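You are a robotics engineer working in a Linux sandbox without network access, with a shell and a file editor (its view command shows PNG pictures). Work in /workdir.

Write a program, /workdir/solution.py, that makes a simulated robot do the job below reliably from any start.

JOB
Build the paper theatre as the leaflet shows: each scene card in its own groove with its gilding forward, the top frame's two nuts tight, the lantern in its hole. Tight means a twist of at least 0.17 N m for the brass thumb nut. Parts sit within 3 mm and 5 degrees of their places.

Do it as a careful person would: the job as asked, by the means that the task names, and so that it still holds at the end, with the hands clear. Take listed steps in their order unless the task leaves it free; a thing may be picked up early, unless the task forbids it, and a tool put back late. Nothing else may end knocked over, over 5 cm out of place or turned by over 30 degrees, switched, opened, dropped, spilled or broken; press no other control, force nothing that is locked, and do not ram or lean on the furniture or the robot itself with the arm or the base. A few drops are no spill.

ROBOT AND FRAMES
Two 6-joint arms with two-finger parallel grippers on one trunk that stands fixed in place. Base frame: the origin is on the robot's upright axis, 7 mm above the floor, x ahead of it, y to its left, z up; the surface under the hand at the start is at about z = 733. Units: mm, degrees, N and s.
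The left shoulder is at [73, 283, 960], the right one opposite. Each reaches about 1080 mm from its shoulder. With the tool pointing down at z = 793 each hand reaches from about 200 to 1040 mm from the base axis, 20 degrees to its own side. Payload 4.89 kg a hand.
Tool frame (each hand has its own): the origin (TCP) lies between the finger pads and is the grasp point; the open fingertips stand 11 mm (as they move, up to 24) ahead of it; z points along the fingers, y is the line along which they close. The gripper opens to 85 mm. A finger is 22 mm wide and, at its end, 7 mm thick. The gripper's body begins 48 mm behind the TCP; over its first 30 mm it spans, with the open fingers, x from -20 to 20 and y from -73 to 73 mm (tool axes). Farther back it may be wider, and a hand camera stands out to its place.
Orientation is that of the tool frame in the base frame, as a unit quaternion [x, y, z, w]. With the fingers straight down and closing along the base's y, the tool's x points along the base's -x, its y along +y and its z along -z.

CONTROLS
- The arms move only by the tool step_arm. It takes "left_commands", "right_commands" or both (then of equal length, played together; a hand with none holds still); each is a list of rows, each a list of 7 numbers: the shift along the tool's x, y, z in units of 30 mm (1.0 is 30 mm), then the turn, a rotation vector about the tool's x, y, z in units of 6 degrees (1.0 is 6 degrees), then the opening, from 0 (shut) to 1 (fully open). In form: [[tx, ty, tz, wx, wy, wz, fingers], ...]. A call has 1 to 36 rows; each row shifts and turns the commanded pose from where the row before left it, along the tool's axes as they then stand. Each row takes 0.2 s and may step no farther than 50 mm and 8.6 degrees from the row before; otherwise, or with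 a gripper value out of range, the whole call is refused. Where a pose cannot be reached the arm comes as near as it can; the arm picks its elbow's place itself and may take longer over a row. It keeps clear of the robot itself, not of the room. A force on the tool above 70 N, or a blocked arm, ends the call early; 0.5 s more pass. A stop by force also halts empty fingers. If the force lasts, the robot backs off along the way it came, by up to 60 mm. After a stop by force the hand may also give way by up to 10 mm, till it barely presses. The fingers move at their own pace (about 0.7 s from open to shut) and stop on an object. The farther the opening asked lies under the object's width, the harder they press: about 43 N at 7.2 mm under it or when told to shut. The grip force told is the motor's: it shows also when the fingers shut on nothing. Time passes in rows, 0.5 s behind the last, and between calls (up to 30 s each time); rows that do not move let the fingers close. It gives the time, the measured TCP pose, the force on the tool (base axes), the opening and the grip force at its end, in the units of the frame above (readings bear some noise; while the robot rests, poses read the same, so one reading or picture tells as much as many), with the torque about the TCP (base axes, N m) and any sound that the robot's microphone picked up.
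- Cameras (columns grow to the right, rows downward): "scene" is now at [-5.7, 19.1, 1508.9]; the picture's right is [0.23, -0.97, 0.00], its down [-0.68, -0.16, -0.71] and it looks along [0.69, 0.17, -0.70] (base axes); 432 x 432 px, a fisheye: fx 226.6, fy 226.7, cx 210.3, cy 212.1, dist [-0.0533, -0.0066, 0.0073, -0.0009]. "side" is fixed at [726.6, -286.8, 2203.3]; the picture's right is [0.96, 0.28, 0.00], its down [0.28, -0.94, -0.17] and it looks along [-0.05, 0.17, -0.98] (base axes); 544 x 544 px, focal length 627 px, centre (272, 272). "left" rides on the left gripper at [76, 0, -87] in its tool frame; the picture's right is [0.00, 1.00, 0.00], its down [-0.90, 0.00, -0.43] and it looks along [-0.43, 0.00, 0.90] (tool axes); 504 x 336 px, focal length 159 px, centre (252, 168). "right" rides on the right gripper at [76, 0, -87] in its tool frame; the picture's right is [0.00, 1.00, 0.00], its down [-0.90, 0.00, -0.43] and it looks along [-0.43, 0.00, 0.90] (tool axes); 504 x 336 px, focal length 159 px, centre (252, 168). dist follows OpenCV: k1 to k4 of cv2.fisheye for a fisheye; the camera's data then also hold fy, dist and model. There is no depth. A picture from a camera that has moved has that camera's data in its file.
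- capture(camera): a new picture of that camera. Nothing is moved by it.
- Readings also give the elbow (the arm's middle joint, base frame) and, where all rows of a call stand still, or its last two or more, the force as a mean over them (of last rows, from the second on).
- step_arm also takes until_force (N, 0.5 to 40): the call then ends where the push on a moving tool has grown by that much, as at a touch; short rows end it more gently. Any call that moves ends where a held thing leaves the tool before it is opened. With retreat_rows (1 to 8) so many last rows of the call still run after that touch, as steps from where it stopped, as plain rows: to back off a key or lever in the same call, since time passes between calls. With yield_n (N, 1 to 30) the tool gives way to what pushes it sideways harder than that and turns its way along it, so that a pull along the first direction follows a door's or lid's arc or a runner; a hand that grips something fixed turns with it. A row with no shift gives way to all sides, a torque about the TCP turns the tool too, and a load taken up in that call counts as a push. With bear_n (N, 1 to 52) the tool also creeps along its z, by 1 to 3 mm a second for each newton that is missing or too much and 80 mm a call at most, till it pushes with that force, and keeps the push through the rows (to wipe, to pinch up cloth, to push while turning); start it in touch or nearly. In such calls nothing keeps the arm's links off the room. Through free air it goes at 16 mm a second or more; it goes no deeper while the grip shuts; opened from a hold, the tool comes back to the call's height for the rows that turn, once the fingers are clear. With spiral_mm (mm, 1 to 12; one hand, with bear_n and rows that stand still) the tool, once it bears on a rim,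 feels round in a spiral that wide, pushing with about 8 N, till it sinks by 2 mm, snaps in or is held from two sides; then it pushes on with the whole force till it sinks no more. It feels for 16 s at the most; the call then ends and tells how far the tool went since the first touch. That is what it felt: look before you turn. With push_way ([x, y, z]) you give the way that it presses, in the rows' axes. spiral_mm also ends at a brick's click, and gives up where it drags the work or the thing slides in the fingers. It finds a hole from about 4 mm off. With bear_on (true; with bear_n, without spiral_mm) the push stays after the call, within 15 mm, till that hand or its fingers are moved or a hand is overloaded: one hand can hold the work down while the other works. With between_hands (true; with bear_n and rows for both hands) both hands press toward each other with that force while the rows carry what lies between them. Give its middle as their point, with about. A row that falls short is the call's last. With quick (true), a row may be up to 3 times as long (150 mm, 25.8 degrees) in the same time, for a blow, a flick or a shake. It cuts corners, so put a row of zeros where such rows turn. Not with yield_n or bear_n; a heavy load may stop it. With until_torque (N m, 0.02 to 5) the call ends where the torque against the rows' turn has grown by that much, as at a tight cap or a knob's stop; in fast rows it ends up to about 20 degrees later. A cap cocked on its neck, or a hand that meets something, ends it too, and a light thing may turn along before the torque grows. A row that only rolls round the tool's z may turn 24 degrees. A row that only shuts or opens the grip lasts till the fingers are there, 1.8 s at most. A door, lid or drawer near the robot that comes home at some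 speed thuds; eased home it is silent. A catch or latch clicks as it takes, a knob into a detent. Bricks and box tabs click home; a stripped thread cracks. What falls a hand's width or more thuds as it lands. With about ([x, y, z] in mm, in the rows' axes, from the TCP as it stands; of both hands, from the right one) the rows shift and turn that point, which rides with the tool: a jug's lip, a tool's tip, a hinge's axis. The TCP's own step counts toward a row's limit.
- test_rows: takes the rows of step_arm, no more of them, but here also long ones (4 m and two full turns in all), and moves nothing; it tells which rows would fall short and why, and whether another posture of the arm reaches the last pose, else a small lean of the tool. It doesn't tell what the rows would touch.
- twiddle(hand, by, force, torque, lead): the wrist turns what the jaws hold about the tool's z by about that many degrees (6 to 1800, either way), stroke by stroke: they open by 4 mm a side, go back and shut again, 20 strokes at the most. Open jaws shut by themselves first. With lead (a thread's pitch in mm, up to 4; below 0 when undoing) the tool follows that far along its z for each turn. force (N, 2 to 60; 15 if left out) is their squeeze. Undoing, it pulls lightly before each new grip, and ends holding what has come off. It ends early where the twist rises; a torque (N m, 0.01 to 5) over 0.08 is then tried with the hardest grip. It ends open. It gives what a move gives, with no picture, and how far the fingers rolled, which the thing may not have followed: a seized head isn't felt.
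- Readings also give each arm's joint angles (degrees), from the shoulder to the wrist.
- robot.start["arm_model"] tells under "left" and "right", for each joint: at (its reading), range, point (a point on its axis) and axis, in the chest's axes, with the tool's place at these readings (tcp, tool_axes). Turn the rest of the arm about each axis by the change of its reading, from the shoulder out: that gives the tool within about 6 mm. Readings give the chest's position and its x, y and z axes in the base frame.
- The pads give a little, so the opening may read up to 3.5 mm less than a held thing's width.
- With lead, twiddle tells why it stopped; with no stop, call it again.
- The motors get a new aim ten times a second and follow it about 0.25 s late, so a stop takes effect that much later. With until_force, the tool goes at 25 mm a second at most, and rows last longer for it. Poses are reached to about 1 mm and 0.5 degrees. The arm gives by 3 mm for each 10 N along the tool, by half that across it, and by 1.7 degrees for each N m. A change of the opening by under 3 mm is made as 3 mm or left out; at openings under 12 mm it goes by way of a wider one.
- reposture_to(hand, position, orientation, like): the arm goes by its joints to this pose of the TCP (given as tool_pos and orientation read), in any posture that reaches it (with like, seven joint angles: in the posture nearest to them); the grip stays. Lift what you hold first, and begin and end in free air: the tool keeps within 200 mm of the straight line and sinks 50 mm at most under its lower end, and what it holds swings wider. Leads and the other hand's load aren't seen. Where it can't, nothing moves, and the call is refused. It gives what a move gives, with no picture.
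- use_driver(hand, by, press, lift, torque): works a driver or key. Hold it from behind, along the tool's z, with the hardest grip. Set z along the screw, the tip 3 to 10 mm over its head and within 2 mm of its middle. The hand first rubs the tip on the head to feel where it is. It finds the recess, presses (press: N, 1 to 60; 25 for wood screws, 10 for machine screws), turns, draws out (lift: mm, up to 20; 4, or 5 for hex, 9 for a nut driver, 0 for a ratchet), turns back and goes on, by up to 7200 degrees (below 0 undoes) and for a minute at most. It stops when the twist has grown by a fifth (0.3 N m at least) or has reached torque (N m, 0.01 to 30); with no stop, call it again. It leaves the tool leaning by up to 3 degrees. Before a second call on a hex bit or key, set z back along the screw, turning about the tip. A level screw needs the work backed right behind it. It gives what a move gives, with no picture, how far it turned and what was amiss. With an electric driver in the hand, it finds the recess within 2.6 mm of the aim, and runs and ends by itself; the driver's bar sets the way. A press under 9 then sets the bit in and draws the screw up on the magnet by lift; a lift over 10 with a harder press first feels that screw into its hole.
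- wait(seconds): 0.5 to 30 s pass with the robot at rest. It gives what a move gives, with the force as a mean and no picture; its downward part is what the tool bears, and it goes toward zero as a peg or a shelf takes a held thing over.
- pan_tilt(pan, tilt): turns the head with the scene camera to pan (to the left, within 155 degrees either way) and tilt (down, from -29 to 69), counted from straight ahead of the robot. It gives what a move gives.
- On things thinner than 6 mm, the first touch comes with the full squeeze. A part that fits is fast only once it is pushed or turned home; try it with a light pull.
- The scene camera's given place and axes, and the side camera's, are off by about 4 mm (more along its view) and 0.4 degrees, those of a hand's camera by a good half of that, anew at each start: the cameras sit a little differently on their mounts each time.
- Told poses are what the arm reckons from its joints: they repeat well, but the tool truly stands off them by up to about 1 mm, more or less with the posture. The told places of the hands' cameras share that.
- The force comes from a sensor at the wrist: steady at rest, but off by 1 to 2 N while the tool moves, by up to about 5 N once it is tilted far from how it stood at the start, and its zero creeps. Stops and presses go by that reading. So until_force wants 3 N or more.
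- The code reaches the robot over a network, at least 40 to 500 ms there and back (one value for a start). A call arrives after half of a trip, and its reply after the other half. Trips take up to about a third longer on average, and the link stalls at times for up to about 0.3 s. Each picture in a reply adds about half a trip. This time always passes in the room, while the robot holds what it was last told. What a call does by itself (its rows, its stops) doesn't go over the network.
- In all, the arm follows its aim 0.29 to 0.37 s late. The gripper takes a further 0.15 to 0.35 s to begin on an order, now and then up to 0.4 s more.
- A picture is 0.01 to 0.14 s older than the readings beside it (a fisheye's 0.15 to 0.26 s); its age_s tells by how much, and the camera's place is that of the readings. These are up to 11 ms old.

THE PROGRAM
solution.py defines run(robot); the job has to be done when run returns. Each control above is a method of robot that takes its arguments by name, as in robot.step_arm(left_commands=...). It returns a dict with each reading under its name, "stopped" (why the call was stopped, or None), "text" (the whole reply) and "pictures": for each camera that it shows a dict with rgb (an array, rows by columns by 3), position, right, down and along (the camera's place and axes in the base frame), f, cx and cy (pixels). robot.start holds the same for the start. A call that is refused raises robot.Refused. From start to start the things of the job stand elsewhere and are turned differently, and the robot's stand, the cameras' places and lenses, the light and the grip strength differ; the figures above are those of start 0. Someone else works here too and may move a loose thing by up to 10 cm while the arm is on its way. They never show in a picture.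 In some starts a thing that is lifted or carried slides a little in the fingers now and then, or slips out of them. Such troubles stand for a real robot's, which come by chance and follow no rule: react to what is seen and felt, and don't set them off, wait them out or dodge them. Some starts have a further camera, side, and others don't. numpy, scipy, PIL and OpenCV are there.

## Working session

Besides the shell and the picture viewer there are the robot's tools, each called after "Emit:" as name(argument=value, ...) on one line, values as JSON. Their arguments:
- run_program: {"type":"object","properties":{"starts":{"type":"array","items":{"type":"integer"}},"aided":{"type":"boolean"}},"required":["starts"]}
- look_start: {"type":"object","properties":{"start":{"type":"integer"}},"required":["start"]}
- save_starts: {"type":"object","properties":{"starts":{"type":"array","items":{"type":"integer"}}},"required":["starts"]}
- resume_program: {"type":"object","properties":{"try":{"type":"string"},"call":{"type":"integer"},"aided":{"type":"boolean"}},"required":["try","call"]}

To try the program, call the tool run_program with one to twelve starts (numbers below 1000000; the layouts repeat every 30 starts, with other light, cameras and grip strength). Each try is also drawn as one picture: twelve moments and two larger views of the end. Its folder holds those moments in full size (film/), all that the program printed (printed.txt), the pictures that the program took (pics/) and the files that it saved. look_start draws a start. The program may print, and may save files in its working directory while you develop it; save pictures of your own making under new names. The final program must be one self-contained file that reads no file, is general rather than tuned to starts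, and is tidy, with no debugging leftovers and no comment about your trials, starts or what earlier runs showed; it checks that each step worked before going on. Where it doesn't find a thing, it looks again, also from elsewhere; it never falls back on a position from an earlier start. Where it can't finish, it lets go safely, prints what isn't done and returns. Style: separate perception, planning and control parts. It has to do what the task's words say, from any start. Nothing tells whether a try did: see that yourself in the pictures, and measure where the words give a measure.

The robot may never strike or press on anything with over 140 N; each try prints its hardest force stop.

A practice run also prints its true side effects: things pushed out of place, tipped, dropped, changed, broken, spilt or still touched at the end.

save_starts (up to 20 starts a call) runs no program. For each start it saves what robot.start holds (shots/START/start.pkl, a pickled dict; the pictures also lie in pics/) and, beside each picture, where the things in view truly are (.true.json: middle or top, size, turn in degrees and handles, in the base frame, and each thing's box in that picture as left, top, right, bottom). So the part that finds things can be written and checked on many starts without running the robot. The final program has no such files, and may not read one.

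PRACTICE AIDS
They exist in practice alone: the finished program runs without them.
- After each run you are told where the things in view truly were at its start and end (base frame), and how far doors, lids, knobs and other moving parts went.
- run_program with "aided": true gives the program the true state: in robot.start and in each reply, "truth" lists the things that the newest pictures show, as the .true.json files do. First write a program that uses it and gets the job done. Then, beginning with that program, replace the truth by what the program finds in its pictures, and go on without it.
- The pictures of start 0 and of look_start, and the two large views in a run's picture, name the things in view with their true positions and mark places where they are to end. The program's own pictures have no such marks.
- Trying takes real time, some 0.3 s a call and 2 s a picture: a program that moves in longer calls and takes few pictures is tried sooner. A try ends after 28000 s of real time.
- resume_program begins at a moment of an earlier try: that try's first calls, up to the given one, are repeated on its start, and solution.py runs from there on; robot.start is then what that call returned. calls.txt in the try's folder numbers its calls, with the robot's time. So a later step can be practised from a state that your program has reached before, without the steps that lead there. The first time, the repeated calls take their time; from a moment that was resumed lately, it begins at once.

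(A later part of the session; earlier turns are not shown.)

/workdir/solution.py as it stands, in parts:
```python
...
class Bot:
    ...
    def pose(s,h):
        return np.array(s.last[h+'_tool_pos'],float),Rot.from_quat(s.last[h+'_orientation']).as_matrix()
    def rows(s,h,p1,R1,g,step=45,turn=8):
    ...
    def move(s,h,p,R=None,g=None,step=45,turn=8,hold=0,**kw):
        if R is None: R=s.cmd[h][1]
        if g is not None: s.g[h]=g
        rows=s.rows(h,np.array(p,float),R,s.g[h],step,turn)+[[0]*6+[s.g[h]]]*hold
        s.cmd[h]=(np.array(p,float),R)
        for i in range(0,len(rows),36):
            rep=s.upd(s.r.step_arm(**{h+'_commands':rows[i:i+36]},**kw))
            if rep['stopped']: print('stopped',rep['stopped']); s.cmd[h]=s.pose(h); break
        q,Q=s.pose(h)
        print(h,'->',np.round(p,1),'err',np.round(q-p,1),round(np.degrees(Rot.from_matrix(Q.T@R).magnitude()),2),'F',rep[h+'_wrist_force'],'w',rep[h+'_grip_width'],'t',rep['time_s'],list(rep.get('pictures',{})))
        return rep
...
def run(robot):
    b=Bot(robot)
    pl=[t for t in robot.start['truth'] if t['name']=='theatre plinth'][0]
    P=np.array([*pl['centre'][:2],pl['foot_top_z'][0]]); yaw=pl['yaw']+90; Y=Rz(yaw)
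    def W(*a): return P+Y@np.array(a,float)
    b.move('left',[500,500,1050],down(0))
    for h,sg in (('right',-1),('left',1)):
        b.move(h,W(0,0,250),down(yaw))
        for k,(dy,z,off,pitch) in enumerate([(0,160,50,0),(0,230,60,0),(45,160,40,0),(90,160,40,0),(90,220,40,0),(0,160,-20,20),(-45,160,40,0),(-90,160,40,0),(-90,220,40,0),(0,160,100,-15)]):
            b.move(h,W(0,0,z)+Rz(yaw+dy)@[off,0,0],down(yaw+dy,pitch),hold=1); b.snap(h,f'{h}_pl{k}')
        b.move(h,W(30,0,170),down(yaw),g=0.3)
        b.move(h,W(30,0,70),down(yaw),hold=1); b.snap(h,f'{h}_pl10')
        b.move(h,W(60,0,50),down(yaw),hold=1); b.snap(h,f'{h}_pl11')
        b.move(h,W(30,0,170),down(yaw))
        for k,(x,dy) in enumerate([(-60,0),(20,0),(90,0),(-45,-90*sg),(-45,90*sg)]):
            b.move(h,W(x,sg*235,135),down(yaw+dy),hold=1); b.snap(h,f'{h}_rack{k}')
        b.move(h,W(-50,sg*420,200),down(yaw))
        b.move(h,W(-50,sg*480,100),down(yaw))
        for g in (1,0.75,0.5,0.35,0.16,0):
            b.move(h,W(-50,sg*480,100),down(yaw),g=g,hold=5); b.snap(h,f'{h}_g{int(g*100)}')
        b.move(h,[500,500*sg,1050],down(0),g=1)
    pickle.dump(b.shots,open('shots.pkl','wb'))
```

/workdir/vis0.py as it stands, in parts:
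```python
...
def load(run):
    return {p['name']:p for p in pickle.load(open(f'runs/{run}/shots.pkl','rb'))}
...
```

View /workdir/tmp/a.png

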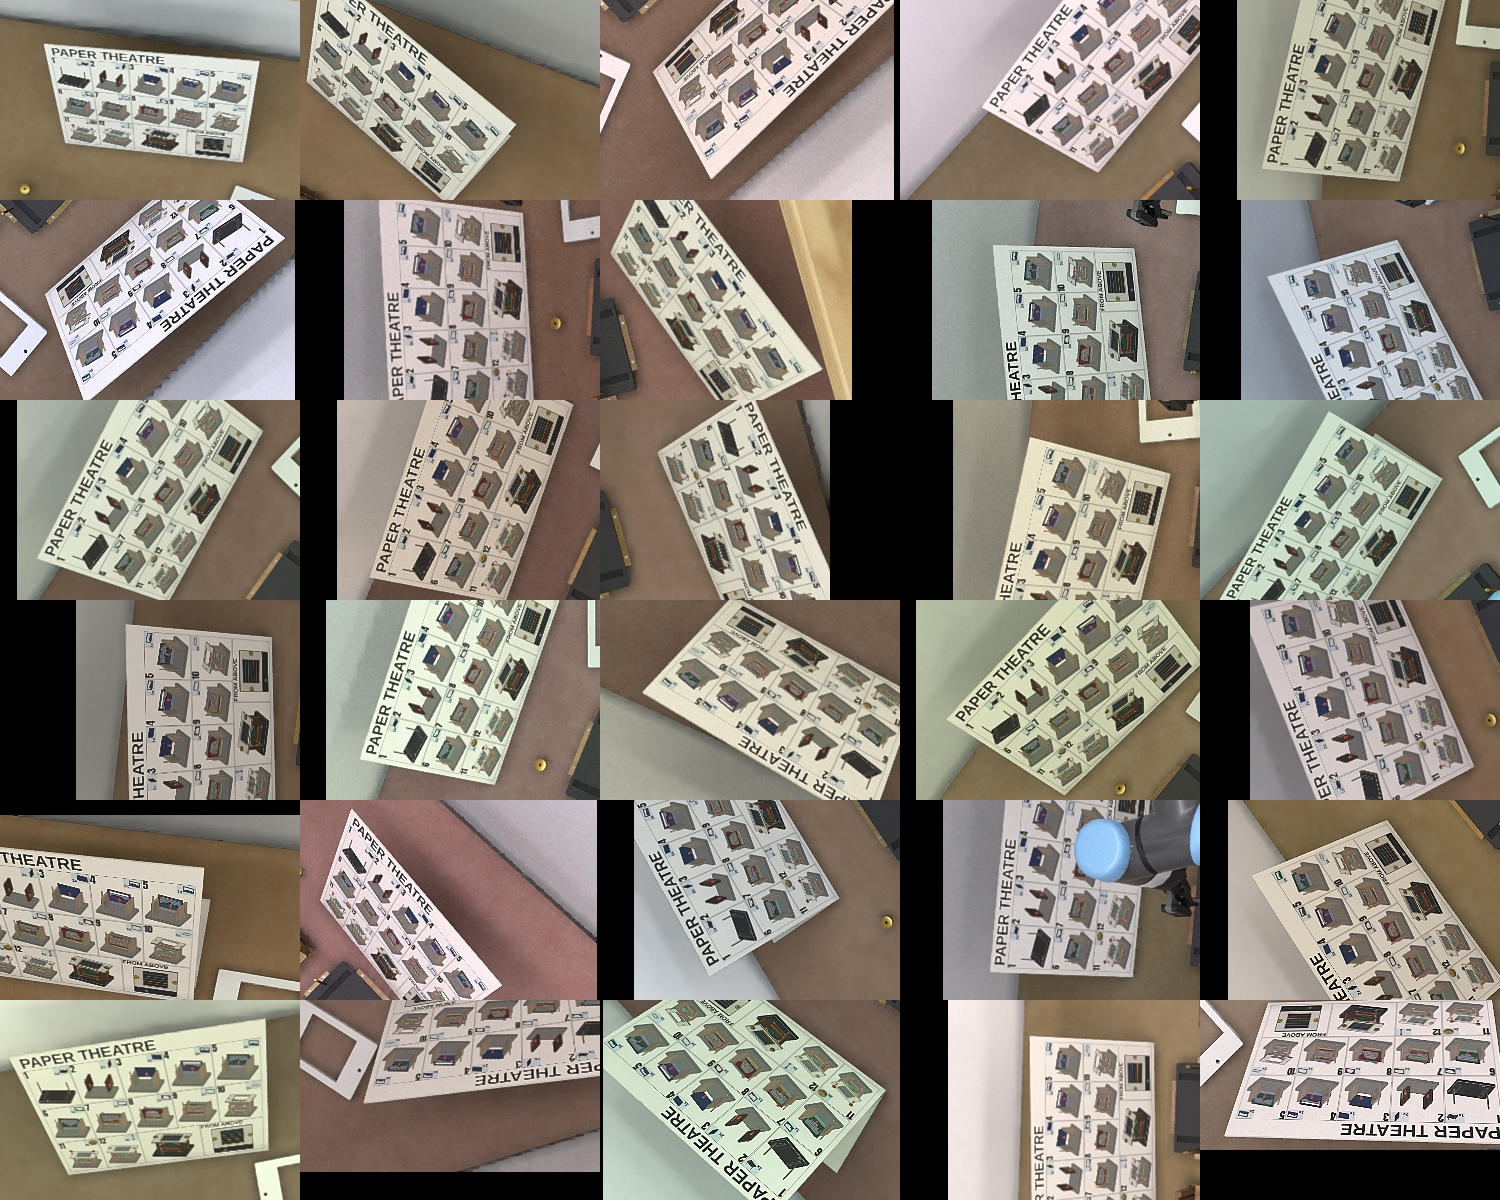

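```bash
mkdir -p /workdir/src; cd /workdir/src; cat > 10_geometry.py <<'E'
import itertools
from dataclasses import dataclass, field

import cv2
import numpy as np
from numpy.linalg import inv, norm
from scipy.optimize import linear_sum_assignment
from scipy.spatial.transform import Rotation

# ======================================================================================
# Geometry. Poses are 4 x 4 matrices; lengths are in mm, angles in degrees.
# ======================================================================================


def unit(v):
    v = np.asarray(v, float)
    return v / np.maximum(norm(v, axis=-1, keepdims=True), 1e-9)


def pose_of(rotation, position):
    pose = np.eye(4)
    pose[:3, :3], pose[:3, 3] = rotation, position
    return pose


def shift(x=0.0, y=0.0, z=0.0):
    return pose_of(np.eye(3), (x, y, z))


def turn(x=0.0, y=0.0, z=0.0):
    """The pose that turns by this rotation vector."""
    return pose_of(cv2.Rodrigues(np.radians([x, y, z]))[0], 0)


def nudge(six):
    """The pose for a shift (first three numbers) and a rotation vector (last three)."""
    return shift(*six[:3]) @ turn(*six[3:])


def six_of(pose):
    return np.r_[pose[:3, 3], Rotation.from_matrix(pose[:3, :3]).as_rotvec(degrees=True)]


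def apply(pose, points):
    return np.asarray(points, float) @ pose[:3, :3].T + pose[:3, 3]


def yaw_of(pose):
    return np.degrees(np.arctan2(pose[1, 0], pose[0, 0]))


def tilt_of(pose):
    return np.degrees(np.arccos(np.clip(abs(pose[2, 2]), 0, 1)))


def level(pose):
    return shift(*pose[:3, 3]) @ turn(z=yaw_of(pose))


def raised(pose, by):
    return shift(z=by) @ pose


def gap_between(a, b):
    """Distance and angle between two poses."""
    six = six_of(inv(a) @ b)
    return norm(six[:3]), norm(six[3:])


def pointing_down(yaw=0.0, lean=0.0):
    """Tool axes with the fingers down. At yaw 0 the camera is on the -x side; lean swings
    the fingers away from the camera's side."""
    return turn(z=yaw) @ turn(y=180.0 - lean)


@dataclass
class Box:
    pose: np.ndarray
    half: np.ndarray

    @staticmethod
    def spanning(x, y, z):
        spans = np.array([x, y, z], float)
        return Box(shift(*spans.mean(1)), np.abs(spans[:, 1] - spans[:, 0]) / 2)

    def moved(self, pose):
        return Box(pose @ self.pose, self.half)

    def grown(self, by):
        return Box(self.pose, self.half + by)

    def distance(self, points):
        """Signed distance of points from the surface."""
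        out = np.abs(apply(inv(self.pose), points)) - self.half
        return norm(np.maximum(out, 0), axis=-1) + np.minimum(out.max(-1), 0)

    def hides(self, eye, points):
        """Which points lie behind the box as seen from the eye."""
        back = inv(self.pose)
        start = apply(back, eye)
        way = apply(back, points) - start
        way = np.where(np.abs(way) < 1e-9, 1e-9, way)
        a, b = (-self.half - start) / way, (self.half - start) / way
        enter, leave = np.minimum(a, b).max(-1), np.maximum(a, b).min(-1)
        return (enter < leave) & (leave > 0) & (enter < 1)

    def surface(self, spacing=8.0):
        axes = [np.linspace(-h, h, int(2 * h / spacing) + 2) for h in self.half]
        grid = np.stack(np.meshgrid(*axes), -1).reshape(-1, 3)
        return apply(self.pose, grid[(np.abs(grid) >= self.half - 1e-6).any(1)])


def moved(boxes, pose):
    return [box.moved(pose) for box in boxes]


class Trouble(Exception):
    """A step did not work out."""


E
cat > 20_kit.py <<'E'
# ======================================================================================
# The kit and the hand. Each part's origin is the middle of its top. The plinth's x axis
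# points to the back of the stage, its y axis to the left.
# ======================================================================================

PLINTH_HEIGHT = 18.0
STAGE_X = 16.0  # the middle of the walls, the studs and the middle groove
STUD_Y, STUD_TOP, STUD_RADIUS = 88.0, 110.0, 2.5
LANTERN_HOLE = (-71.1, 42.1)
WALL_Y, WALL_HEIGHT, WALL_TOP = 69.2, 96.0, 86.0
GROOVE_PITCH, GROOVE_WIDTH = 16.0, 4.4
CARD_WIDTH, CARD_HEIGHT, CARD_THICKNESS = 134.0, 86.0, 3.0
FRAME_THICKNESS, FRAME_BAR = 9.0, 17.0
NUT_HEIGHT, NUT_RADIUS = 14.0, 12.5
RACK_FLOOR = 5.0  # walls, cards and the lantern stand this far above the table

# The leaflet's order, from the back groove to the front one.
CARDS = ("sky", "hill", "town", "forest", "fence", "curtain", "arch")


def line(a, b, spacing=4.0, trim=1.5, bright=0):
    """Edge samples from a to b: point, direction, and the brighter side as seen from above
    (1 left, -1 right, 0 either)."""
    a, b = np.asarray(a, float), np.asarray(b, float)
    length, way = norm(b - a), unit(b - a)
    count = max(1, int((length - 2 * trim) / spacing) + 1)
    at = np.linspace(trim, length - trim, count) if count > 1 else np.array([length / 2])
    return np.c_[a + at[:, None] * way, np.tile(way, (count, 1)), np.full(count, bright)]


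def circle(x, y, z, radius, count=20, bright=0):
    """Edge samples round a level circle; bright is 1 if the inside is the brighter side."""
    a = np.linspace(0, 2 * np.pi, count, endpoint=False)
    c, s, zero = np.cos(a), np.sin(a), np.zeros(count)
    return np.c_[x + radius * c, y + radius * s, z + zero, -s, c, zero, bright + zero]


def rod(eye, x, y, low, high, radius, spacing=4.0):
    """The two outlines of an upright rod."""
    across = np.cross(unit([eye[0] - x, eye[1] - y, 0]), [0, 0, radius])
    return np.vstack([line(side * across + (x, y, low), side * across + (x, y, high), spacing, 0)
                      for side in (1, -1)])


def rectangle(half_x, half_y, x=0.0, y=0.0):
    return [(x + half_x, y + half_y), (x - half_x, y + half_y),
            (x - half_x, y - half_y), (x + half_x, y - half_y)]


def prism(eye, corners, depth, spacing=4.0, trim=1.5, bright=0, foot=False, uprights=False):
    """Visible edges of an upright prism whose top (z = 0) has the material to the left of
    its corners. Top edges that a narrow side face would blur are left out."""
    corners = np.c_[corners, np.zeros(len(corners))]
    sides = list(zip(corners, np.roll(corners, -1, 0)))
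    facing = [np.cross(unit(b - a), [0, 0, 1]) @ (eye - a) for a, b in sides]
    down, edges = np.array([0, 0, -depth]), []
    for i, (a, b) in enumerate(sides):
        width = facing[i] * depth / (eye[2] + depth) / max(eye[2], 1.0)
        if width < 0.002:
            edges.append(line(a, b, spacing, trim, bright))
        elif width > 0.025 and not bright:
            edges.append(line(a, b, spacing, trim))
        if foot and facing[i] > 0:
            edges.append(line(a + down, b + down, spacing, trim))
        if uprights and (facing[i] > 0) != (facing[i - 1] > 0):
            edges.append(line(a, a + down, 2 * spacing, 4))
    return np.vstack(edges)


class Plinth:
    boxes = [Box.spanning((-86, 86), (-100, 100), (-PLINTH_HEIGHT, 0))] + [
        Box.spanning((STAGE_X - 2, STAGE_X + 2), (y - 2, y + 2), (0, STUD_TOP))
        for y in (STUD_Y, -STUD_Y)]

    @staticmethod
    def edges(eye):
        edges = [prism(eye, rectangle(86, 100), PLINTH_HEIGHT, 6, 8, bright=-1),
                 circle(*LANTERN_HOLE, 0, 9.5, bright=1)]
        for side in (1, -1):
            slot = rectangle(62.7, 7.6, STAGE_X, side * WALL_Y)
            edges += [line((*a, 0), (*b, 0), 6, 4, bright=-1)
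                      for a, b in zip(slot, slot[1:] + slot[:1])]
            edges.append(rod(eye, STAGE_X, side * STUD_Y, 8, 106, STUD_RADIUS + 0.05, 5))
        return np.vstack(edges)


class Wall:
    """Its length lies along y; the grooves face -x."""
    boxes = [Box.spanning((-7, 7), (-62, 62), (-WALL_HEIGHT, 0))]
    solid = [Box.spanning((-1, 7), (-62, 62), (-WALL_HEIGHT, 0))] + [
        Box.spanning((-7, 0), (y - 5.8, y + 5.8), (-WALL_HEIGHT, 0))
        for y in GROOVE_PITCH * np.arange(-3.5, 4)]

    @staticmethod
    def edges(eye):
        edges = [prism(eye, rectangle(7, 62), WALL_HEIGHT, 3, 2, foot=True, uprights=True)]
        half = GROOVE_WIDTH / 2
        grooves = GROOVE_PITCH * np.arange(-3, 4)
        to_groove = np.abs(edges[0][:, 1, None] - grooves).min(1)
        edges[0] = edges[0][(edges[0][:, 0] > -6.9) | (to_groove > half + 1.5)]
        for y in grooves:
            edges.append(line((-1, y - half, 0), (-1, y + half, 0), 4, 1.5))
            for side in (half, -half):
                edges.append(line((-7, y + side, 0), (-1, y + side, 0), 1.5, 2))
                if eye[0] < -40:
                    edges.append(line((-7, y + side, -5), (-7, y + side, -65), 12, 0))
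        return np.vstack(edges)


class Card:
    """Its width lies along y; the gilding faces -x."""
    boxes = [Box.spanning((-1.5, 1.5), (-67, 67), (-CARD_HEIGHT, 0))]

    @staticmethod
    def edges(eye):
        return prism(eye, rectangle(1.5, 67), CARD_HEIGHT, 3, 1.5, foot=True, uprights=True)


class Frame:
    boxes = [Box.spanning(x, y, (-FRAME_THICKNESS, 0)) for x, y in (
        ((-66, -49), (-99, 99)), ((49, 66), (-99, 99)),
        ((-66, 66), (56, 99)), ((-66, 66), (-99, -56)))]

    @staticmethod
    def edges(eye):
        return np.vstack([prism(eye, rectangle(66, 99), FRAME_THICKNESS, 4, 5, bright=1),
                          prism(eye, rectangle(49, 56)[::-1], FRAME_THICKNESS, 4, 4, bright=1),
                          circle(0, STUD_Y, 0, 3.5, 10, -1), circle(0, -STUD_Y, 0, 3.5, 10, -1)])


class OpenHand:
    """The outline of the open gripper as its own camera sees it, in the tool frame."""
    boxes = []
    LINES = (((10.8, 42.6, 7.6), (11.1, 47.4, 7.4), 2), ((7.8, 42.0, 9.2), (-6.2, 43.5, 12.7), 3),
             ((-11.5, 43.15, 4.8), (-11.7, 43.2, -22.45), 3),
             ((17.87, 30.4, -48.03), (17.54, 21.47, -58.45), 1.4),
             ((10.98, 8.69, -48.87), (10.87, 14.66, -48.81), 1.4),
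             ((11.35, 2.02, -50.64), (11.37, 6.75, -49.37), 1.4),
             ((12.46, 73.24, -41.81), (11.72, 71.06, -64.92), 1.7),
             ((18.61, 37.87, -56.92), (18.57, 29.25, -67.08), 1.8),
             ((7.76, 55.0, 1.6), (7.42, 55.53, -20.1), 4))
    BRIGHT = (1, -1, -1, -1, 1, 1, 1, 1, 1)

    @classmethod
    def edges(cls, eye):
        half = np.vstack([line(a, b, spacing, 0, bright)
                          for (a, b, spacing), bright in zip(cls.LINES, cls.BRIGHT)])
        return np.vstack([half, half * [1, -1, 1, 1, -1, 1, -1]])


def tip_reach(opening):
    """How far the fingertips stand ahead of the TCP; the fingers swing on parallel links."""
    return np.sqrt(57.15 ** 2 - (opening / 2 - 5.5) ** 2) - 32.5


def finger_boxes(opening):
    """The gripper's moving parts and palm in the tool frame."""
    tip, y = tip_reach(opening), opening / 2
    boxes = [Box.spanning((-20, 20), (-38, 38), (-90, -48))]
    for s in (1, -1):
        boxes += [Box.spanning((-11, 11), (s * y, s * (y + 7)), (tip - 38, tip)),
                  Box.spanning((-8, 8), (s * y, s * (y + 14)), (tip - 38, tip - 6)),
                  Box.spanning((-20, 20), (s * min(y + 1, 20), s * (y + 33)), (-60, tip - 38)),
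                  Box.spanning((-14, 14), (0, s * min(y + 50, 74)), (-90, tip - 58))]
    return boxes


CAMERA_MOUNT = shift(75.5, 0, -87) @ turn(y=-25.5) @ turn(z=90)
WRIST_BOXES = [Box.spanning((-38, 38), (-38, 38), (-250, -78)),
               Box.spanning((30, 98), (-25, 25), (-120, -76))]


E
cat > 30_vision.py <<'E'
# ======================================================================================
# Perception: pictures, edge fitting and searching
# ======================================================================================


@dataclass
class View:
    """A hand camera's picture, with the tool's pose and opening at that moment."""
    image: np.ndarray
    focal: float
    centre: np.ndarray
    tool: np.ndarray
    mount: np.ndarray
    opening: float

    @property
    def camera(self):
        return self.tool @ self.mount

    def pixels(self, in_camera):
        return self.centre + self.focal * in_camera[..., :2] / np.maximum(in_camera[..., 2:], 1e-3)

    def sample(self, pixels):
        pixels = np.clip(pixels, -1e4, 1e4).astype(np.float32)
        return cv2.remap(self.image, pixels[..., 0], pixels[..., 1], cv2.INTER_CUBIC,
                         borderMode=cv2.BORDER_REPLICATE)

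    def shows(self, points, blockers=(), fingers=True):
        """Which points of the base frame are in the picture and not hidden."""
        in_camera = apply(inv(self.camera), points)
        pixels = self.pixels(in_camera)
        seen = (in_camera[..., 2] > 5) & (pixels > 3).all(-1)
        seen &= (pixels < np.array(self.image.shape[1::-1]) - 4).all(-1)
        if fingers:
            blockers = [*blockers, *(box.grown(1.5).moved(self.tool)
                                     for box in finger_boxes(self.opening))]
        for box in blockers:
            seen[seen] = ~box.hides(self.camera[:3, 3], points[seen])
        return seen

    def colours(self, points):
        return self.sample(self.pixels(apply(inv(self.camera), points))[None])[0]


def strongest_edges(view, pixels, normals, bright, reach):
    """Offset along each normal and strength of the best edge within reach pixels."""
    at = np.arange(-reach - 1.5, reach + 1.6, 0.25)
    along = normals[:, None, ::-1] * [1, -1]
    middle = pixels[:, None] + at[:, None] * normals[:, None]
    profile = sum(view.sample(middle + k * along) for k in (-1, 0, 1)) / 3
    slope, at = profile[:, 4:] - profile[:, :-4], at[2:-2]
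    strength = norm(slope, axis=2) * (slope.sum(2) * bright[:, None] >= 0)
    peak = np.zeros(strength.shape, bool)
    peak[:, 3:-3] = (strength[:, 3:-3] >= strength[:, 2:-4]) & (strength[:, 3:-3] > strength[:, 4:-2])
    merit = peak * np.sqrt(strength) * np.exp(-0.5 * (at / reach) ** 2)
    rows, best = np.arange(len(pixels)), np.clip(merit.argmax(1), 3, len(at) - 4)
    a, b, c = (strength[rows, best + k] for k in (-2, 0, 2))
    offset = at[best] + 0.5 * np.clip(0.5 * (a - c) / np.minimum(a - 2 * b + c, -1e-6), -1, 1)
    return offset, b * peak[rows, best]


@dataclass
class Fit:
    values: np.ndarray  # the unknowns
    spread: np.ndarray  # their standard deviations
    support: float  # the share of visible edge samples that found their edge
    count: int  # the number of those samples
    pose: np.ndarray = None


def fit_edges(views, shape, place, sigma, reaches, blockers=(), start=None):
    """Find the unknowns for which the shape's edges lie on those of the pictures.
    place(values, view) is the shape's pose; sigma says how far from 0 the unknowns may be."""
    sigma = np.asarray(sigma, float)
    values = np.zeros(len(sigma)) if start is None else np.array(start, float)
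    for reach in reaches:
        matches = [match_edges(view, shape, place(values, view), reach, blockers) for view in views]
        visible = sum(match[-1] for match in matches)

        def misses(trial):
            return np.concatenate([
                (view.pixels(apply(inv(view.camera) @ place(trial, view), points)) * normals).sum(1)
                - found for view, (points, normals, found, _) in zip(views, matches)])

        for _ in range(4):
            miss = misses(values)
            slopes = np.stack([(misses(values + 0.01 * step) - miss) / 0.01
                               for step in np.eye(len(sigma))], 1)
            scale = max(0.3, reach / 4)
            weights = 1 / (1 + (miss / scale) ** 2) / (2 * scale) ** 2
            stiffness = slopes.T @ (slopes * weights[:, None]) + np.diag(sigma ** -2)
            values = values - np.linalg.solve(stiffness, slopes.T @ (weights * miss) + values / sigma ** 2)
    count = int((np.abs(misses(values)) < 0.6).sum())
    return Fit(values, np.sqrt(np.diag(inv(stiffness))), count / max(visible, 1), count)


def match_edges(view, shape, pose, reach, blockers):
    """The shape's visible edge samples that have an edge near them in the picture: points,
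    picture normals, the found edges' places along those, and the number of visible samples."""
    eye = apply(inv(pose), view.camera[:3, 3])
    edges = shape.edges(eye)
    own = [box.grown(-0.3).moved(pose) for box in getattr(shape, "solid", shape.boxes)]
    edges = edges[view.shows(apply(pose, edges[:, :3]), [*own, *blockers], shape is not OpenHand)]
    to_camera = inv(view.camera) @ pose
    pixels = view.pixels(apply(to_camera, edges[:, :3]))
    ahead = view.pixels(apply(to_camera, edges[:, :3] + edges[:, 3:6])) - pixels
    usable = norm(ahead, axis=1) > 0.05
    edges, pixels, normals = edges[usable], pixels[usable], unit(ahead[usable])[:, ::-1] * [1, -1]
    if not len(edges):
        return edges[:, :3], normals, np.zeros(0), 0
    offset, strength = strongest_edges(view, pixels, normals, edges[:, 6], reach)
    found = strength > 5
    return edges[found, :3], normals[found], ((pixels * normals).sum(1) + offset)[found], len(edges)


def align(views, shape, guess, sigma, reaches=(4, 2.5, 1.5, 1.5), blockers=(), pivot=(0, 0, 0)):
    """Refine a shape's pose. sigma bounds its shifts and turns in its own axes, about the pivot."""
    def place(values, _=None):
        return guess @ shift(*pivot) @ nudge(values) @ inv(shift(*pivot))

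    fit = fit_edges(views, shape, place, sigma, reaches, blockers)
    fit.pose = place(fit.values)
    return fit


def calibrate_mount(views):
    """The camera's true place on the gripper, from the open gripper's own outline."""
    def place(values, view):
        return view.camera @ inv(CAMERA_MOUNT @ nudge(values))

    best = None
    for start in np.vstack([np.zeros(3), 4 * np.eye(3), -4 * np.eye(3)]):
        fit = fit_edges(views, OpenHand, place, (4, 4, 4, 0.4, 0.4, 0.4), (10, 6, 3, 1.5, 1.5),
                        start=np.r_[start, 0, 0, 0])
        if best is None or fit.support > best.support:
            best = fit
        if best.support > 0.8:
            break
    if best.support < 0.5:
        raise Trouble("the hand camera does not show the gripper clearly")
    return CAMERA_MOUNT @ nudge(best.values)


def calibrate_roll(views, plinth):
    """How far the gripper is rolled against its readings, and the plinth's pose, from views
    of the plinth taken some way apart."""
    def place(values, view):
        unroll = view.tool @ turn(z=-values[6]) @ inv(view.tool)
        return unroll @ plinth @ nudge(values[:6])

    fit = fit_edges(views, Plinth, place, (5, 5, 8, 0.1, 0.1, 2, 0.5), (5, 3, 2, 1.5, 1.5))
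    if fit.support < 0.5:
        raise Trouble("the plinth is not where it seemed to be")
    return fit.values[6], plinth @ nudge(fit.values[:6])


@dataclass
class Chart:
    """A level patch of the base frame on which things are searched for."""
    origin: np.ndarray  # a pose; the patch lies in its plane z = 0
    x: tuple
    y: tuple
    step: float

    def grid(self):
        xs, ys = (np.arange(low, high, self.step) for low, high in (self.x, self.y))
        return np.stack(np.meshgrid(xs, ys, [0.0], indexing="ij"), -1)[:, :, 0]

    def painted(self, view, blockers=()):
        """The picture laid onto the patch, as log colours; NaN where it shows something else."""
        points = apply(self.origin, self.grid())
        colours = np.log(np.maximum(view.sample(view.pixels(apply(inv(view.camera), points))), 0) + 12)
        colours[~view.shows(points, blockers)] = np.nan
        return colours

    def sweep(self, layers, probes, yaws, contrast, count=1, apart=30.0):
        """The best places for a pattern, as (score, pose). A probe (x, y, dx, dy, weight) rates
        the contrast between the points (x, y) + (dx, dy) and (x, y) - (dx, dy) in each layer."""
        probes = np.asarray(probes, float)
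        pad = int(norm(probes[:, :2], axis=1).max() / self.step + norm(probes[:, 2:4], axis=1).max()
                  / self.step) + 2
        rows, columns = layers[0].shape[:2]
        padded = [np.pad(layer, [(pad, pad)] * 2 + [(0, 0)] * (layer.ndim - 2), constant_values=np.nan)
                  for layer in layers]

        def seen_from(layer, offset):
            i, j = pad + np.round(offset / self.step).astype(int)
            return layer[i:i + rows, j:j + columns]

        scores = np.zeros((len(yaws), rows, columns), np.float32)
        for score, yaw in zip(scores, yaws):
            rotation = turn(z=yaw)[:2, :2]
            for layer, probe in itertools.product(padded, probes):
                middle, arm = rotation @ probe[:2], rotation @ probe[2:4]
                rating = contrast(seen_from(layer, middle + arm) - seen_from(layer, middle - arm))
                score += probe[4] * np.nan_to_num(rating, copy=False)
        best = scores.max(0) / (len(layers) * probes[:, 4].clip(0).sum())
        grid, found = self.grid(), []
        for _ in range(count):
            i, j = np.unravel_index(best.argmax(), best.shape)
            pose = self.origin @ shift(*grid[i, j]) @ turn(z=yaws[scores[:, i, j].argmax()])
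            found.append((float(best[i, j]), pose))
            best[(np.abs(grid - grid[i, j])[..., :2] < apart).all(-1)] = -1
        return found


def outline_probes(corners, arm, spacing, weight=1.0):
    """Probes for inside minus outside along a polygon whose inside is to the left."""
    samples = np.vstack([line((*a, 0), (*b, 0), spacing, 2 * arm)
                         for a, b in zip(corners, corners[1:] + corners[:1])])
    return np.c_[samples[:, :2], arm * samples[:, [4, 3]] * [-1, 1], np.full(len(samples), weight)]


def saturating(full):
    return lambda difference: np.clip(difference / full, -1, 1)


def find_plinth(view, table_z):
    """The dark plinth in a view from above, or None."""
    x, y = view.camera[:2, 3]
    chart = Chart(shift(x, y, table_z + PLINTH_HEIGHT), (-220, 360), (-480, 480), 4.0)
    darkness = -chart.painted(view).max(-1)
    probes = outline_probes(rectangle(86, 100), 7, 20)
    for _, guess in chart.sweep([darkness], probes, np.arange(-30, 31, 3), saturating(0.3), 3, 60):
        fit = align([view], Plinth, guess, (6, 6, 20, 0.1, 0.1, 3), (5, 3, 2, 1.5, 1.5))
        if fit.support > 0.55 and fit.count > 100:
            return fit.pose
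    return None


E
cat > 50_control.py <<'E'
# ======================================================================================
# Control: one arm's moves, grips and pictures
# ======================================================================================

FULL_OPENING = 85.0


class Arm:
    def __init__(self, robot, readings, side):
        self.robot, self.readings, self.side = robot, readings, side
        self.sign = 1 if side == "left" else -1
        self.kinematics = Kinematics(robot.start, side)
        self.mount, self.roll = CAMERA_MOUNT, 0.0
        self.asked_opening = min(self.opening, FULL_OPENING)

    @property
    def opening(self):
        return self.readings[f"{self.side}_grip_width"]

    @property
    def force(self):
        return np.array(self.readings[f"{self.side}_wrist_force"], float)

    @property
    def moment(self):
        return np.array(self.readings[f"{self.side}_moment"], float)

    @property
    def pose(self):
        rotation = Rotation.from_quat(self.readings[f"{self.side}_orientation"]).as_matrix()
        return pose_of(rotation, self.readings[f"{self.side}_tool_pos"]) @ turn(z=self.roll)

    def call(self, control, **arguments):
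        reply = getattr(self.robot, control)(**arguments)
        self.readings.update(reply)
        return reply

    def look(self):
        picture = self.call("capture", camera=self.side)["pictures"][self.side]
        axes = np.array([picture[name] for name in ("right", "down", "along")]).T
        rotation = Rotation.from_matrix(axes @ CAMERA_MOUNT[:3, :3].T).as_matrix()
        tool = pose_of(rotation, self.pose[:3, 3]) @ turn(z=self.roll)
        centre = np.array([picture["cx"], picture["cy"]]) - 0.5
        return View(picture["rgb"].astype(np.float32), picture["f"], centre, tool, self.mount,
                    self.opening)

    def rows_for(self, motion, stride, still=0):
        """Rows for a straight motion that is given in the gripper's axes."""
        six = six_of(turn(z=self.roll) @ motion @ turn(z=-self.roll))
        count = int(max(1, np.ceil(norm(six[:3]) / stride), np.ceil(norm(six[3:]) / 8)))
        grip = self.asked_opening / FULL_OPENING
        rows = [[*(turn(*(six[3:] * k / count))[:3, :3].T @ six[:3] / count / 30),
                 *(six[3:] / count / 6), grip] for k in range(count)]
        return np.array(rows + [[0] * 6 + [grip]] * still).tolist()

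    def play(self, rows, **options):
        """Run rows; tells why they were stopped, or None."""
        for first in range(0, len(rows), 36):
            commands = {f"{self.side}_commands": rows[first:first + 36]}
            stopped = self.call("step_arm", **commands, **options)["stopped"]
            if stopped:
                return stopped
        return None

    def move(self, goal, stride=40.0):
        """Go straight to a pose through free air."""
        stopped = self.play(self.rows_for(inv(self.pose) @ goal, stride, still=1))
        distance, angle = gap_between(self.pose, goal)
        if distance > 6 or angle > 2.5:
            raise Trouble(f"the {self.side} hand did not get where it should: {stopped or 'out of reach'}")

    def settle(self, goal, stride=15.0):
        """Go to a pose and take out what error the readings still show."""
        self.move(goal, stride)
        for _ in range(3):
            distance, angle = gap_between(self.pose, goal)
            if distance < 0.25 and angle < 0.15:
                break
            self.move(goal)

    def feel(self, way, force, **options):
        """Shift slowly by a vector of the base frame; True if a touch ended it."""
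        motion = shift(*(self.pose[:3, :3].T @ way))
        return bool(self.play(self.rows_for(motion, 4.0), until_force=force, **options))

    def grip(self, opening):
        """Drive the fingers to an opening and wait till they rest."""
        self.asked_opening = float(np.clip(opening, 0, FULL_OPENING))
        self.play(self.rows_for(np.eye(4), 1.0, still=4))

    def rest(self, seconds=0.5):
        self.call("wait", seconds=seconds)


E
cat > 40_planning.py <<'E'
# ======================================================================================
# Planning: reach, clearance and the choice of hand and grasp
# ======================================================================================


class Kinematics:
    def __init__(self, start, side):
        model = start["arm_model"][side]
        chest = pose_of(np.array(start["chest axes"]).T, start["chest position"])
        real = norm(model["axis"], axis=1) > 0
        self.rest, self.limits = np.array(model["at"])[real], np.array(model["range"])[real]
        self.points = apply(chest, model["point"])[real]
        self.axes = (np.array(model["axis"]) @ chest[:3, :3].T)[real]
        self.tool = chest @ pose_of(np.array(model["tool_axes"]).T, model["tcp"])

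    def forward(self, joints):
        """The tool's pose and its Jacobian (turns weighted as at 300 mm)."""
        chain, lines = np.eye(4), []
        for axis, point, angle in zip(self.axes, self.points, joints - self.rest):
            lines.append((chain[:3, :3] @ axis, apply(chain, point)))
            chain = chain @ shift(*point) @ turn(*(axis * angle)) @ shift(*-point)
        tool = chain @ self.tool
        axes, points = map(np.array, zip(*lines))
        return tool, np.c_[np.cross(axes, tool[:3, 3] - points), 300 * axes].T

    def slack(self, goal):
        """Degrees left to the nearest joint limit, a straight elbow included; -1 if out of reach."""
        joints = self.rest.copy()
        for _ in range(30):
            tool, jacobian = self.forward(joints)
            spin = cv2.Rodrigues(goal[:3, :3] @ tool[:3, :3].T)[0].ravel()
            error = np.r_[goal[:3, 3] - tool[:3, 3], 300 * spin]
            if norm(error) < 1:
                return min((joints - self.limits[:, 0]).min(), (self.limits[:, 1] - joints).min())
            step = np.degrees(np.linalg.solve(jacobian.T @ jacobian + 25 * np.eye(6), jacobian.T @ error))
            joints = np.clip(joints + step * min(1, 25 / np.abs(step).max()), *self.limits.T)
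        return -1.0


E
cd ..; cat > dev.py <<'E'


# ---------------- development hooks (not part of the final program) ----------------
import pickle, time
np.set_printoptions(precision=2, suppress=True, linewidth=200)
_LOG = []; _REC = []; _N = [0]
def log(*a):
    _LOG.append(' '.join(str(np.round(x, 2)) if isinstance(x, (float, np.floating)) else str(x) for x in a))
_look = Arm.look
def _look2(self):
    v = _look(self); v.n = _N[0]
    _REC.append(dict(n=v.n, side=self.side, image=v.image.astype('u1'), focal=v.focal, centre=v.centre, tool=v.tool, mount=v.mount, opening=v.opening, truth=self.readings.get('truth')))
    return v
Arm.look = _look2
_call = Arm.call
def _call2(self, control, **k):
    r = _call(self, control, **k); _N[0] += 1
    if control != 'capture':
        o = {a: b for a, b in k.items() if 'commands' not in a}
        n = len(k.get(self.side + '_commands', []))
        log(f'#{_N[0]} t={r.get("time_s")} {self.side} {control} n={n} {o or ""} p={self.pose[:3,3]} w={self.opening} F={self.force} M={self.moment}', str(r.get('stopped') or '')[:160],
            ' | '.join(l for l in r['text'].split('\n') if not l.startswith(('time_s', 'left_', 'right_', 'chest', 'head pan', 'left joints', 'right joints', 'stopped'))))
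    return r
Arm.call = _call2
_fit = fit_edges
_OV = {}
def fit_edges(views, shape, place, sigma, reaches, blockers=(), start=None):
    f = _fit(views, shape, place, sigma, reaches, blockers, start)
    name = getattr(shape, '__name__', type(shape).__name__)
    log(f'   fit {name} views={[getattr(v,"n",0) for v in views]} x={f.values} sd={f.spread} sup={f.support:.2f} n={f.count}')
    for v in views:
        pose = place(f.values, v)
        pts, nn, found, _ = match_edges(v, shape, pose, 1.5, blockers)
        px = v.pixels(apply(inv(v.camera) @ pose, pts))
        _OV.setdefault(getattr(v, 'n', 0), {})[name + str(np.round(pose[:2, 3] / 12))] = (px, (px * nn).sum(1) - found)
    return f
_run = run
def run(robot):
    t0 = time.process_time()
    try:
        _run(robot)
    finally:
        log('cpu', time.process_time() - t0)
        open('log.txt', 'w').write('\n'.join(_LOG) + '\n')
        for r in _REC: r['jpg'] = cv2.imencode('.png', r.pop('image'))[1]
        pickle.dump((_REC, _OV), open('views.pkl', 'wb'))
E
cat > build.sh <<'E'
#!/bin/bash
# build.sh [final | extra files...]
cd /workdir
if [ "$1" = final ]; then cat src/*.py > solution.py; else cat src/*.py "$@" dev.py > solution.py; fi
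python3 -c "import ast;ast.parse(open('solution.py').read())"
E
chmod +x build.sh
cat > off.py <<'E'
# offline helpers: exec the sources
import glob,pickle,json,os
exec(''.join(open(f).read() for f in sorted(glob.glob('/workdir/src/*.py'))))
np.set_printoptions(precision=2,suppress=True,linewidth=200)
def from_pic(p,pos,w):
    axes=np.array([p[n] for n in("right","down","along")]).T
    R=Rotation.from_matrix(axes@CAMERA_MOUNT[:3,:3].T).as_matrix()
    return View(p['rgb'].astype('f4'),p['f'],np.array([p['cx'],p['cy']])-.5,pose_of(R,pos),CAMERA_MOUNT,w)
def start_view(s,h):
    d=pickle.load(open(f'/workdir/shots/{s}/start.pkl','rb')); return from_pic(d['pictures'][h],d[h+'_tool_pos'],85.2)
def things(s):
    th={}
    for c in('scene','side','right','left'):
        for t in json.load(open(f'/workdir/shots/{s%30}/pics/000_{c}.true.json'))['things']: th[(t['name'],tuple(t['centre']))]=t
    return list(th.values())
def true_plinth(s):
    t=[t for t in things(s) if t['name']=='theatre plinth'][0]; return shift(*t['centre'][:2],t['foot_top_z'][0]+PLINTH_HEIGHT)@turn(z=t['yaw']+90)
def rundir(r): return sorted(glob.glob(f'/workdir/runs/{r}*' if '_' not in str(r) else f'/workdir/runs/{r}'))[0]
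def views(r):
    rec,ov=pickle.load(open(rundir(r)+'/views.pkl','rb')); V={}
    for q in rec:
        v=View(cv2.imdecode(q['jpg'],1).astype('f4'),q['focal'],q['centre'],q['tool'],q['mount'],q['opening']); v.n=q['n']; v.side=q['side']; v.ov=ov.get(v.n,{}); v.truth=q['truth']; V[v.n]=v
    return V
def show(v,k=2,crop=None,ov=True,gamma=.75,flip=False):
    im=cv2.resize((255*(np.clip(v.image[...,::-1],0,255)/255)**gamma).astype('u1'),None,fx=k,fy=k,interpolation=cv2.INTER_CUBIC)
    if ov:
        for px,m in getattr(v,'ov',{}).values():
            for u,e in zip(px,m): cv2.circle(im,tuple(int(x) for x in np.round(((u+.5)*k-.5)*8)),8,(0,255,0) if abs(e)<.6 else (0,0,255),-1,cv2.LINE_AA,3)
    if crop: im=im[int(crop[1]*k):int(crop[3]*k),int(crop[0]*k):int(crop[2]*k)].copy()
    if flip: im=im[::-1,::-1].copy()
    cv2.putText(im,str(getattr(v,'n','')),(3,14),0,.5,(0,255,255),1)
    return im
def overlay(v,shape,pose,blockers=(),name='o'):
    pts,nn,found,_=match_edges(v,shape,pose,1.5,blockers); px=v.pixels(apply(inv(v.camera)@pose,pts))
    if not hasattr(v,'ov'): v.ov={}
    v.ov[name]=(px,(px*nn).sum(1)-found)
def sheet(ims,cols,out='/workdir/tmp/a.png'):
    H=max(i.shape[0] for i in ims);W=max(i.shape[1] for i in ims); rows=(len(ims)+cols-1)//cols
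    S=np.zeros((rows*H,cols*W,3),np.uint8)
    for k,i in enumerate(ims): S[k//cols*H:k//cols*H+i.shape[0],k%cols*W:k%cols*W+i.shape[1]]=i
    cv2.imwrite(out,S)
E
python3 - <<'E'
from off import *
import time
v=start_view(0,'right'); 
# check polarity of the hand outline
m=CAMERA_MOUNT
e=OpenHand.edges(0); px=v.pixels(apply(inv(m),e[:,:3])); ah=v.pixels(apply(inv(m),e[:,:3]+e[:,3:6]))-px; n=unit(ah)[:,::-1]*[1,-1]
d=(v.sample((px+7*n)[None])-v.sample((px-7*n)[None]))[0].sum(1); print((np.sign(d)*e[:,6]).astype(int))
for s in range(0,30,2):
  for h in('right',):
    t=time.time(); v=start_view(s,h)
    v.mount=calibrate_mount([v]); P=find_plinth(v,740)
    print(s,six_of(inv(CAMERA_MOUNT)@v.mount),None if P is None else six_of(inv(true_plinth(s))@P),round(time.time()-t,2))
E
```

```text
[ 1  1  1  1  1  1  1  1  1  1  1  1  1  1  1  1  1  1  1  1  1  1  1  1  1  1  1 -1  1  1  1  1  1  1  1  1  1  1  1  1  1  1  1  1  1  1  1  1  1  1  1  1  1  1  1  1  1  1  1  1  1  1  1  1  1  1
  1  1  1  1  1  1  1  1  1  1  1  1  1  1  1  1  1  1  1  1  1  1  1  1  1  1  1  1  1  1  1  1  1  1  1  1  1  1  1  1  1  1  1  1  1  1  1  1  1  1  1  1  1  1  1  1  1  1  1  1  1  1  1  1]
0 [-0.66  0.32 -1.08 -0.17  0.04 -0.15] [-0.05  0.27  0.11  0.    0.03 -0.47] 0.15
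2 [ 0.43 -2.06  4.24 -0.1   0.12  0.04] [-2.16  1.62 -3.24  0.01  0.02 -0.43] 0.18
4 [ 1.47  1.23 -0.84 -0.03  0.1   0.12] [-0.65  1.36 -1.09  0.    0.07 -0.09] 0.15
6 [-1.27 -1.35 -0.02 -0.12 -0.11  0.03] [-0.68  0.73 -2.93 -0.03 -0.   -0.15] 0.15
8 [ 0.48  1.58 -3.52  0.09 -0.09  0.17] [ 0.83  1.1  -2.21 -0.02  0.01  0.02] 0.14
10 [-2.76 -2.3  -3.19  0.09 -0.04 -0.02] [ 1.57  0.27 -2.89 -0.    0.01 -0.09] 0.19
12 [-1.45  2.73  0.89  0.07  0.07 -0.05] [ 0.82  0.41 -2.   -0.   -0.   -0.14] 0.15
14 [ 0.17 -1.03 -2.66  0.03 -0.16 -0.14] [ 1.55  1.75 -1.62 -0.01  0.   -0.06] 0.15
16 [ 1.69 -2.71  3.4   0.01  0.01  0.15] [ 1.76  0.28 -2.39  0.02  0.02 -0.32] 0.18
18 [-1.43  0.35 -4.73 -0.05  0.08 -0.1 ] [ 1.58  1.19 -2.77 -0.01 -0.    0.06] 0.15
20 [-1.34  0.9   3.58  0.35 -0.07 -0.1 ] [ 0.87 -0.53 -1.61 -0.01  0.01 -0.14] 0.15
22 [ 1.06 -0.43 -2.63 -0.08  0.18 -0.33] [-0.11  0.82 -1.19 -0.01  0.02 -0.59] 0.15
24 [ 1.63  0.61  0.89  0.27 -0.16  0.04] [ 0.57  1.75 -2.24 -0.01  0.    0.39] 0.15
26 [ 2.37 -0.43  2.63  0.18  0.24 -0.14] [ 0.4   1.29 -1.82 -0.02  0.01  0.49] 0.16
28 [-2.18 -0.7   2.01  0.02 -0.07 -0.04] [-0.35  1.25 -2.61  0.01  0.02 -0.05] 0.14
```

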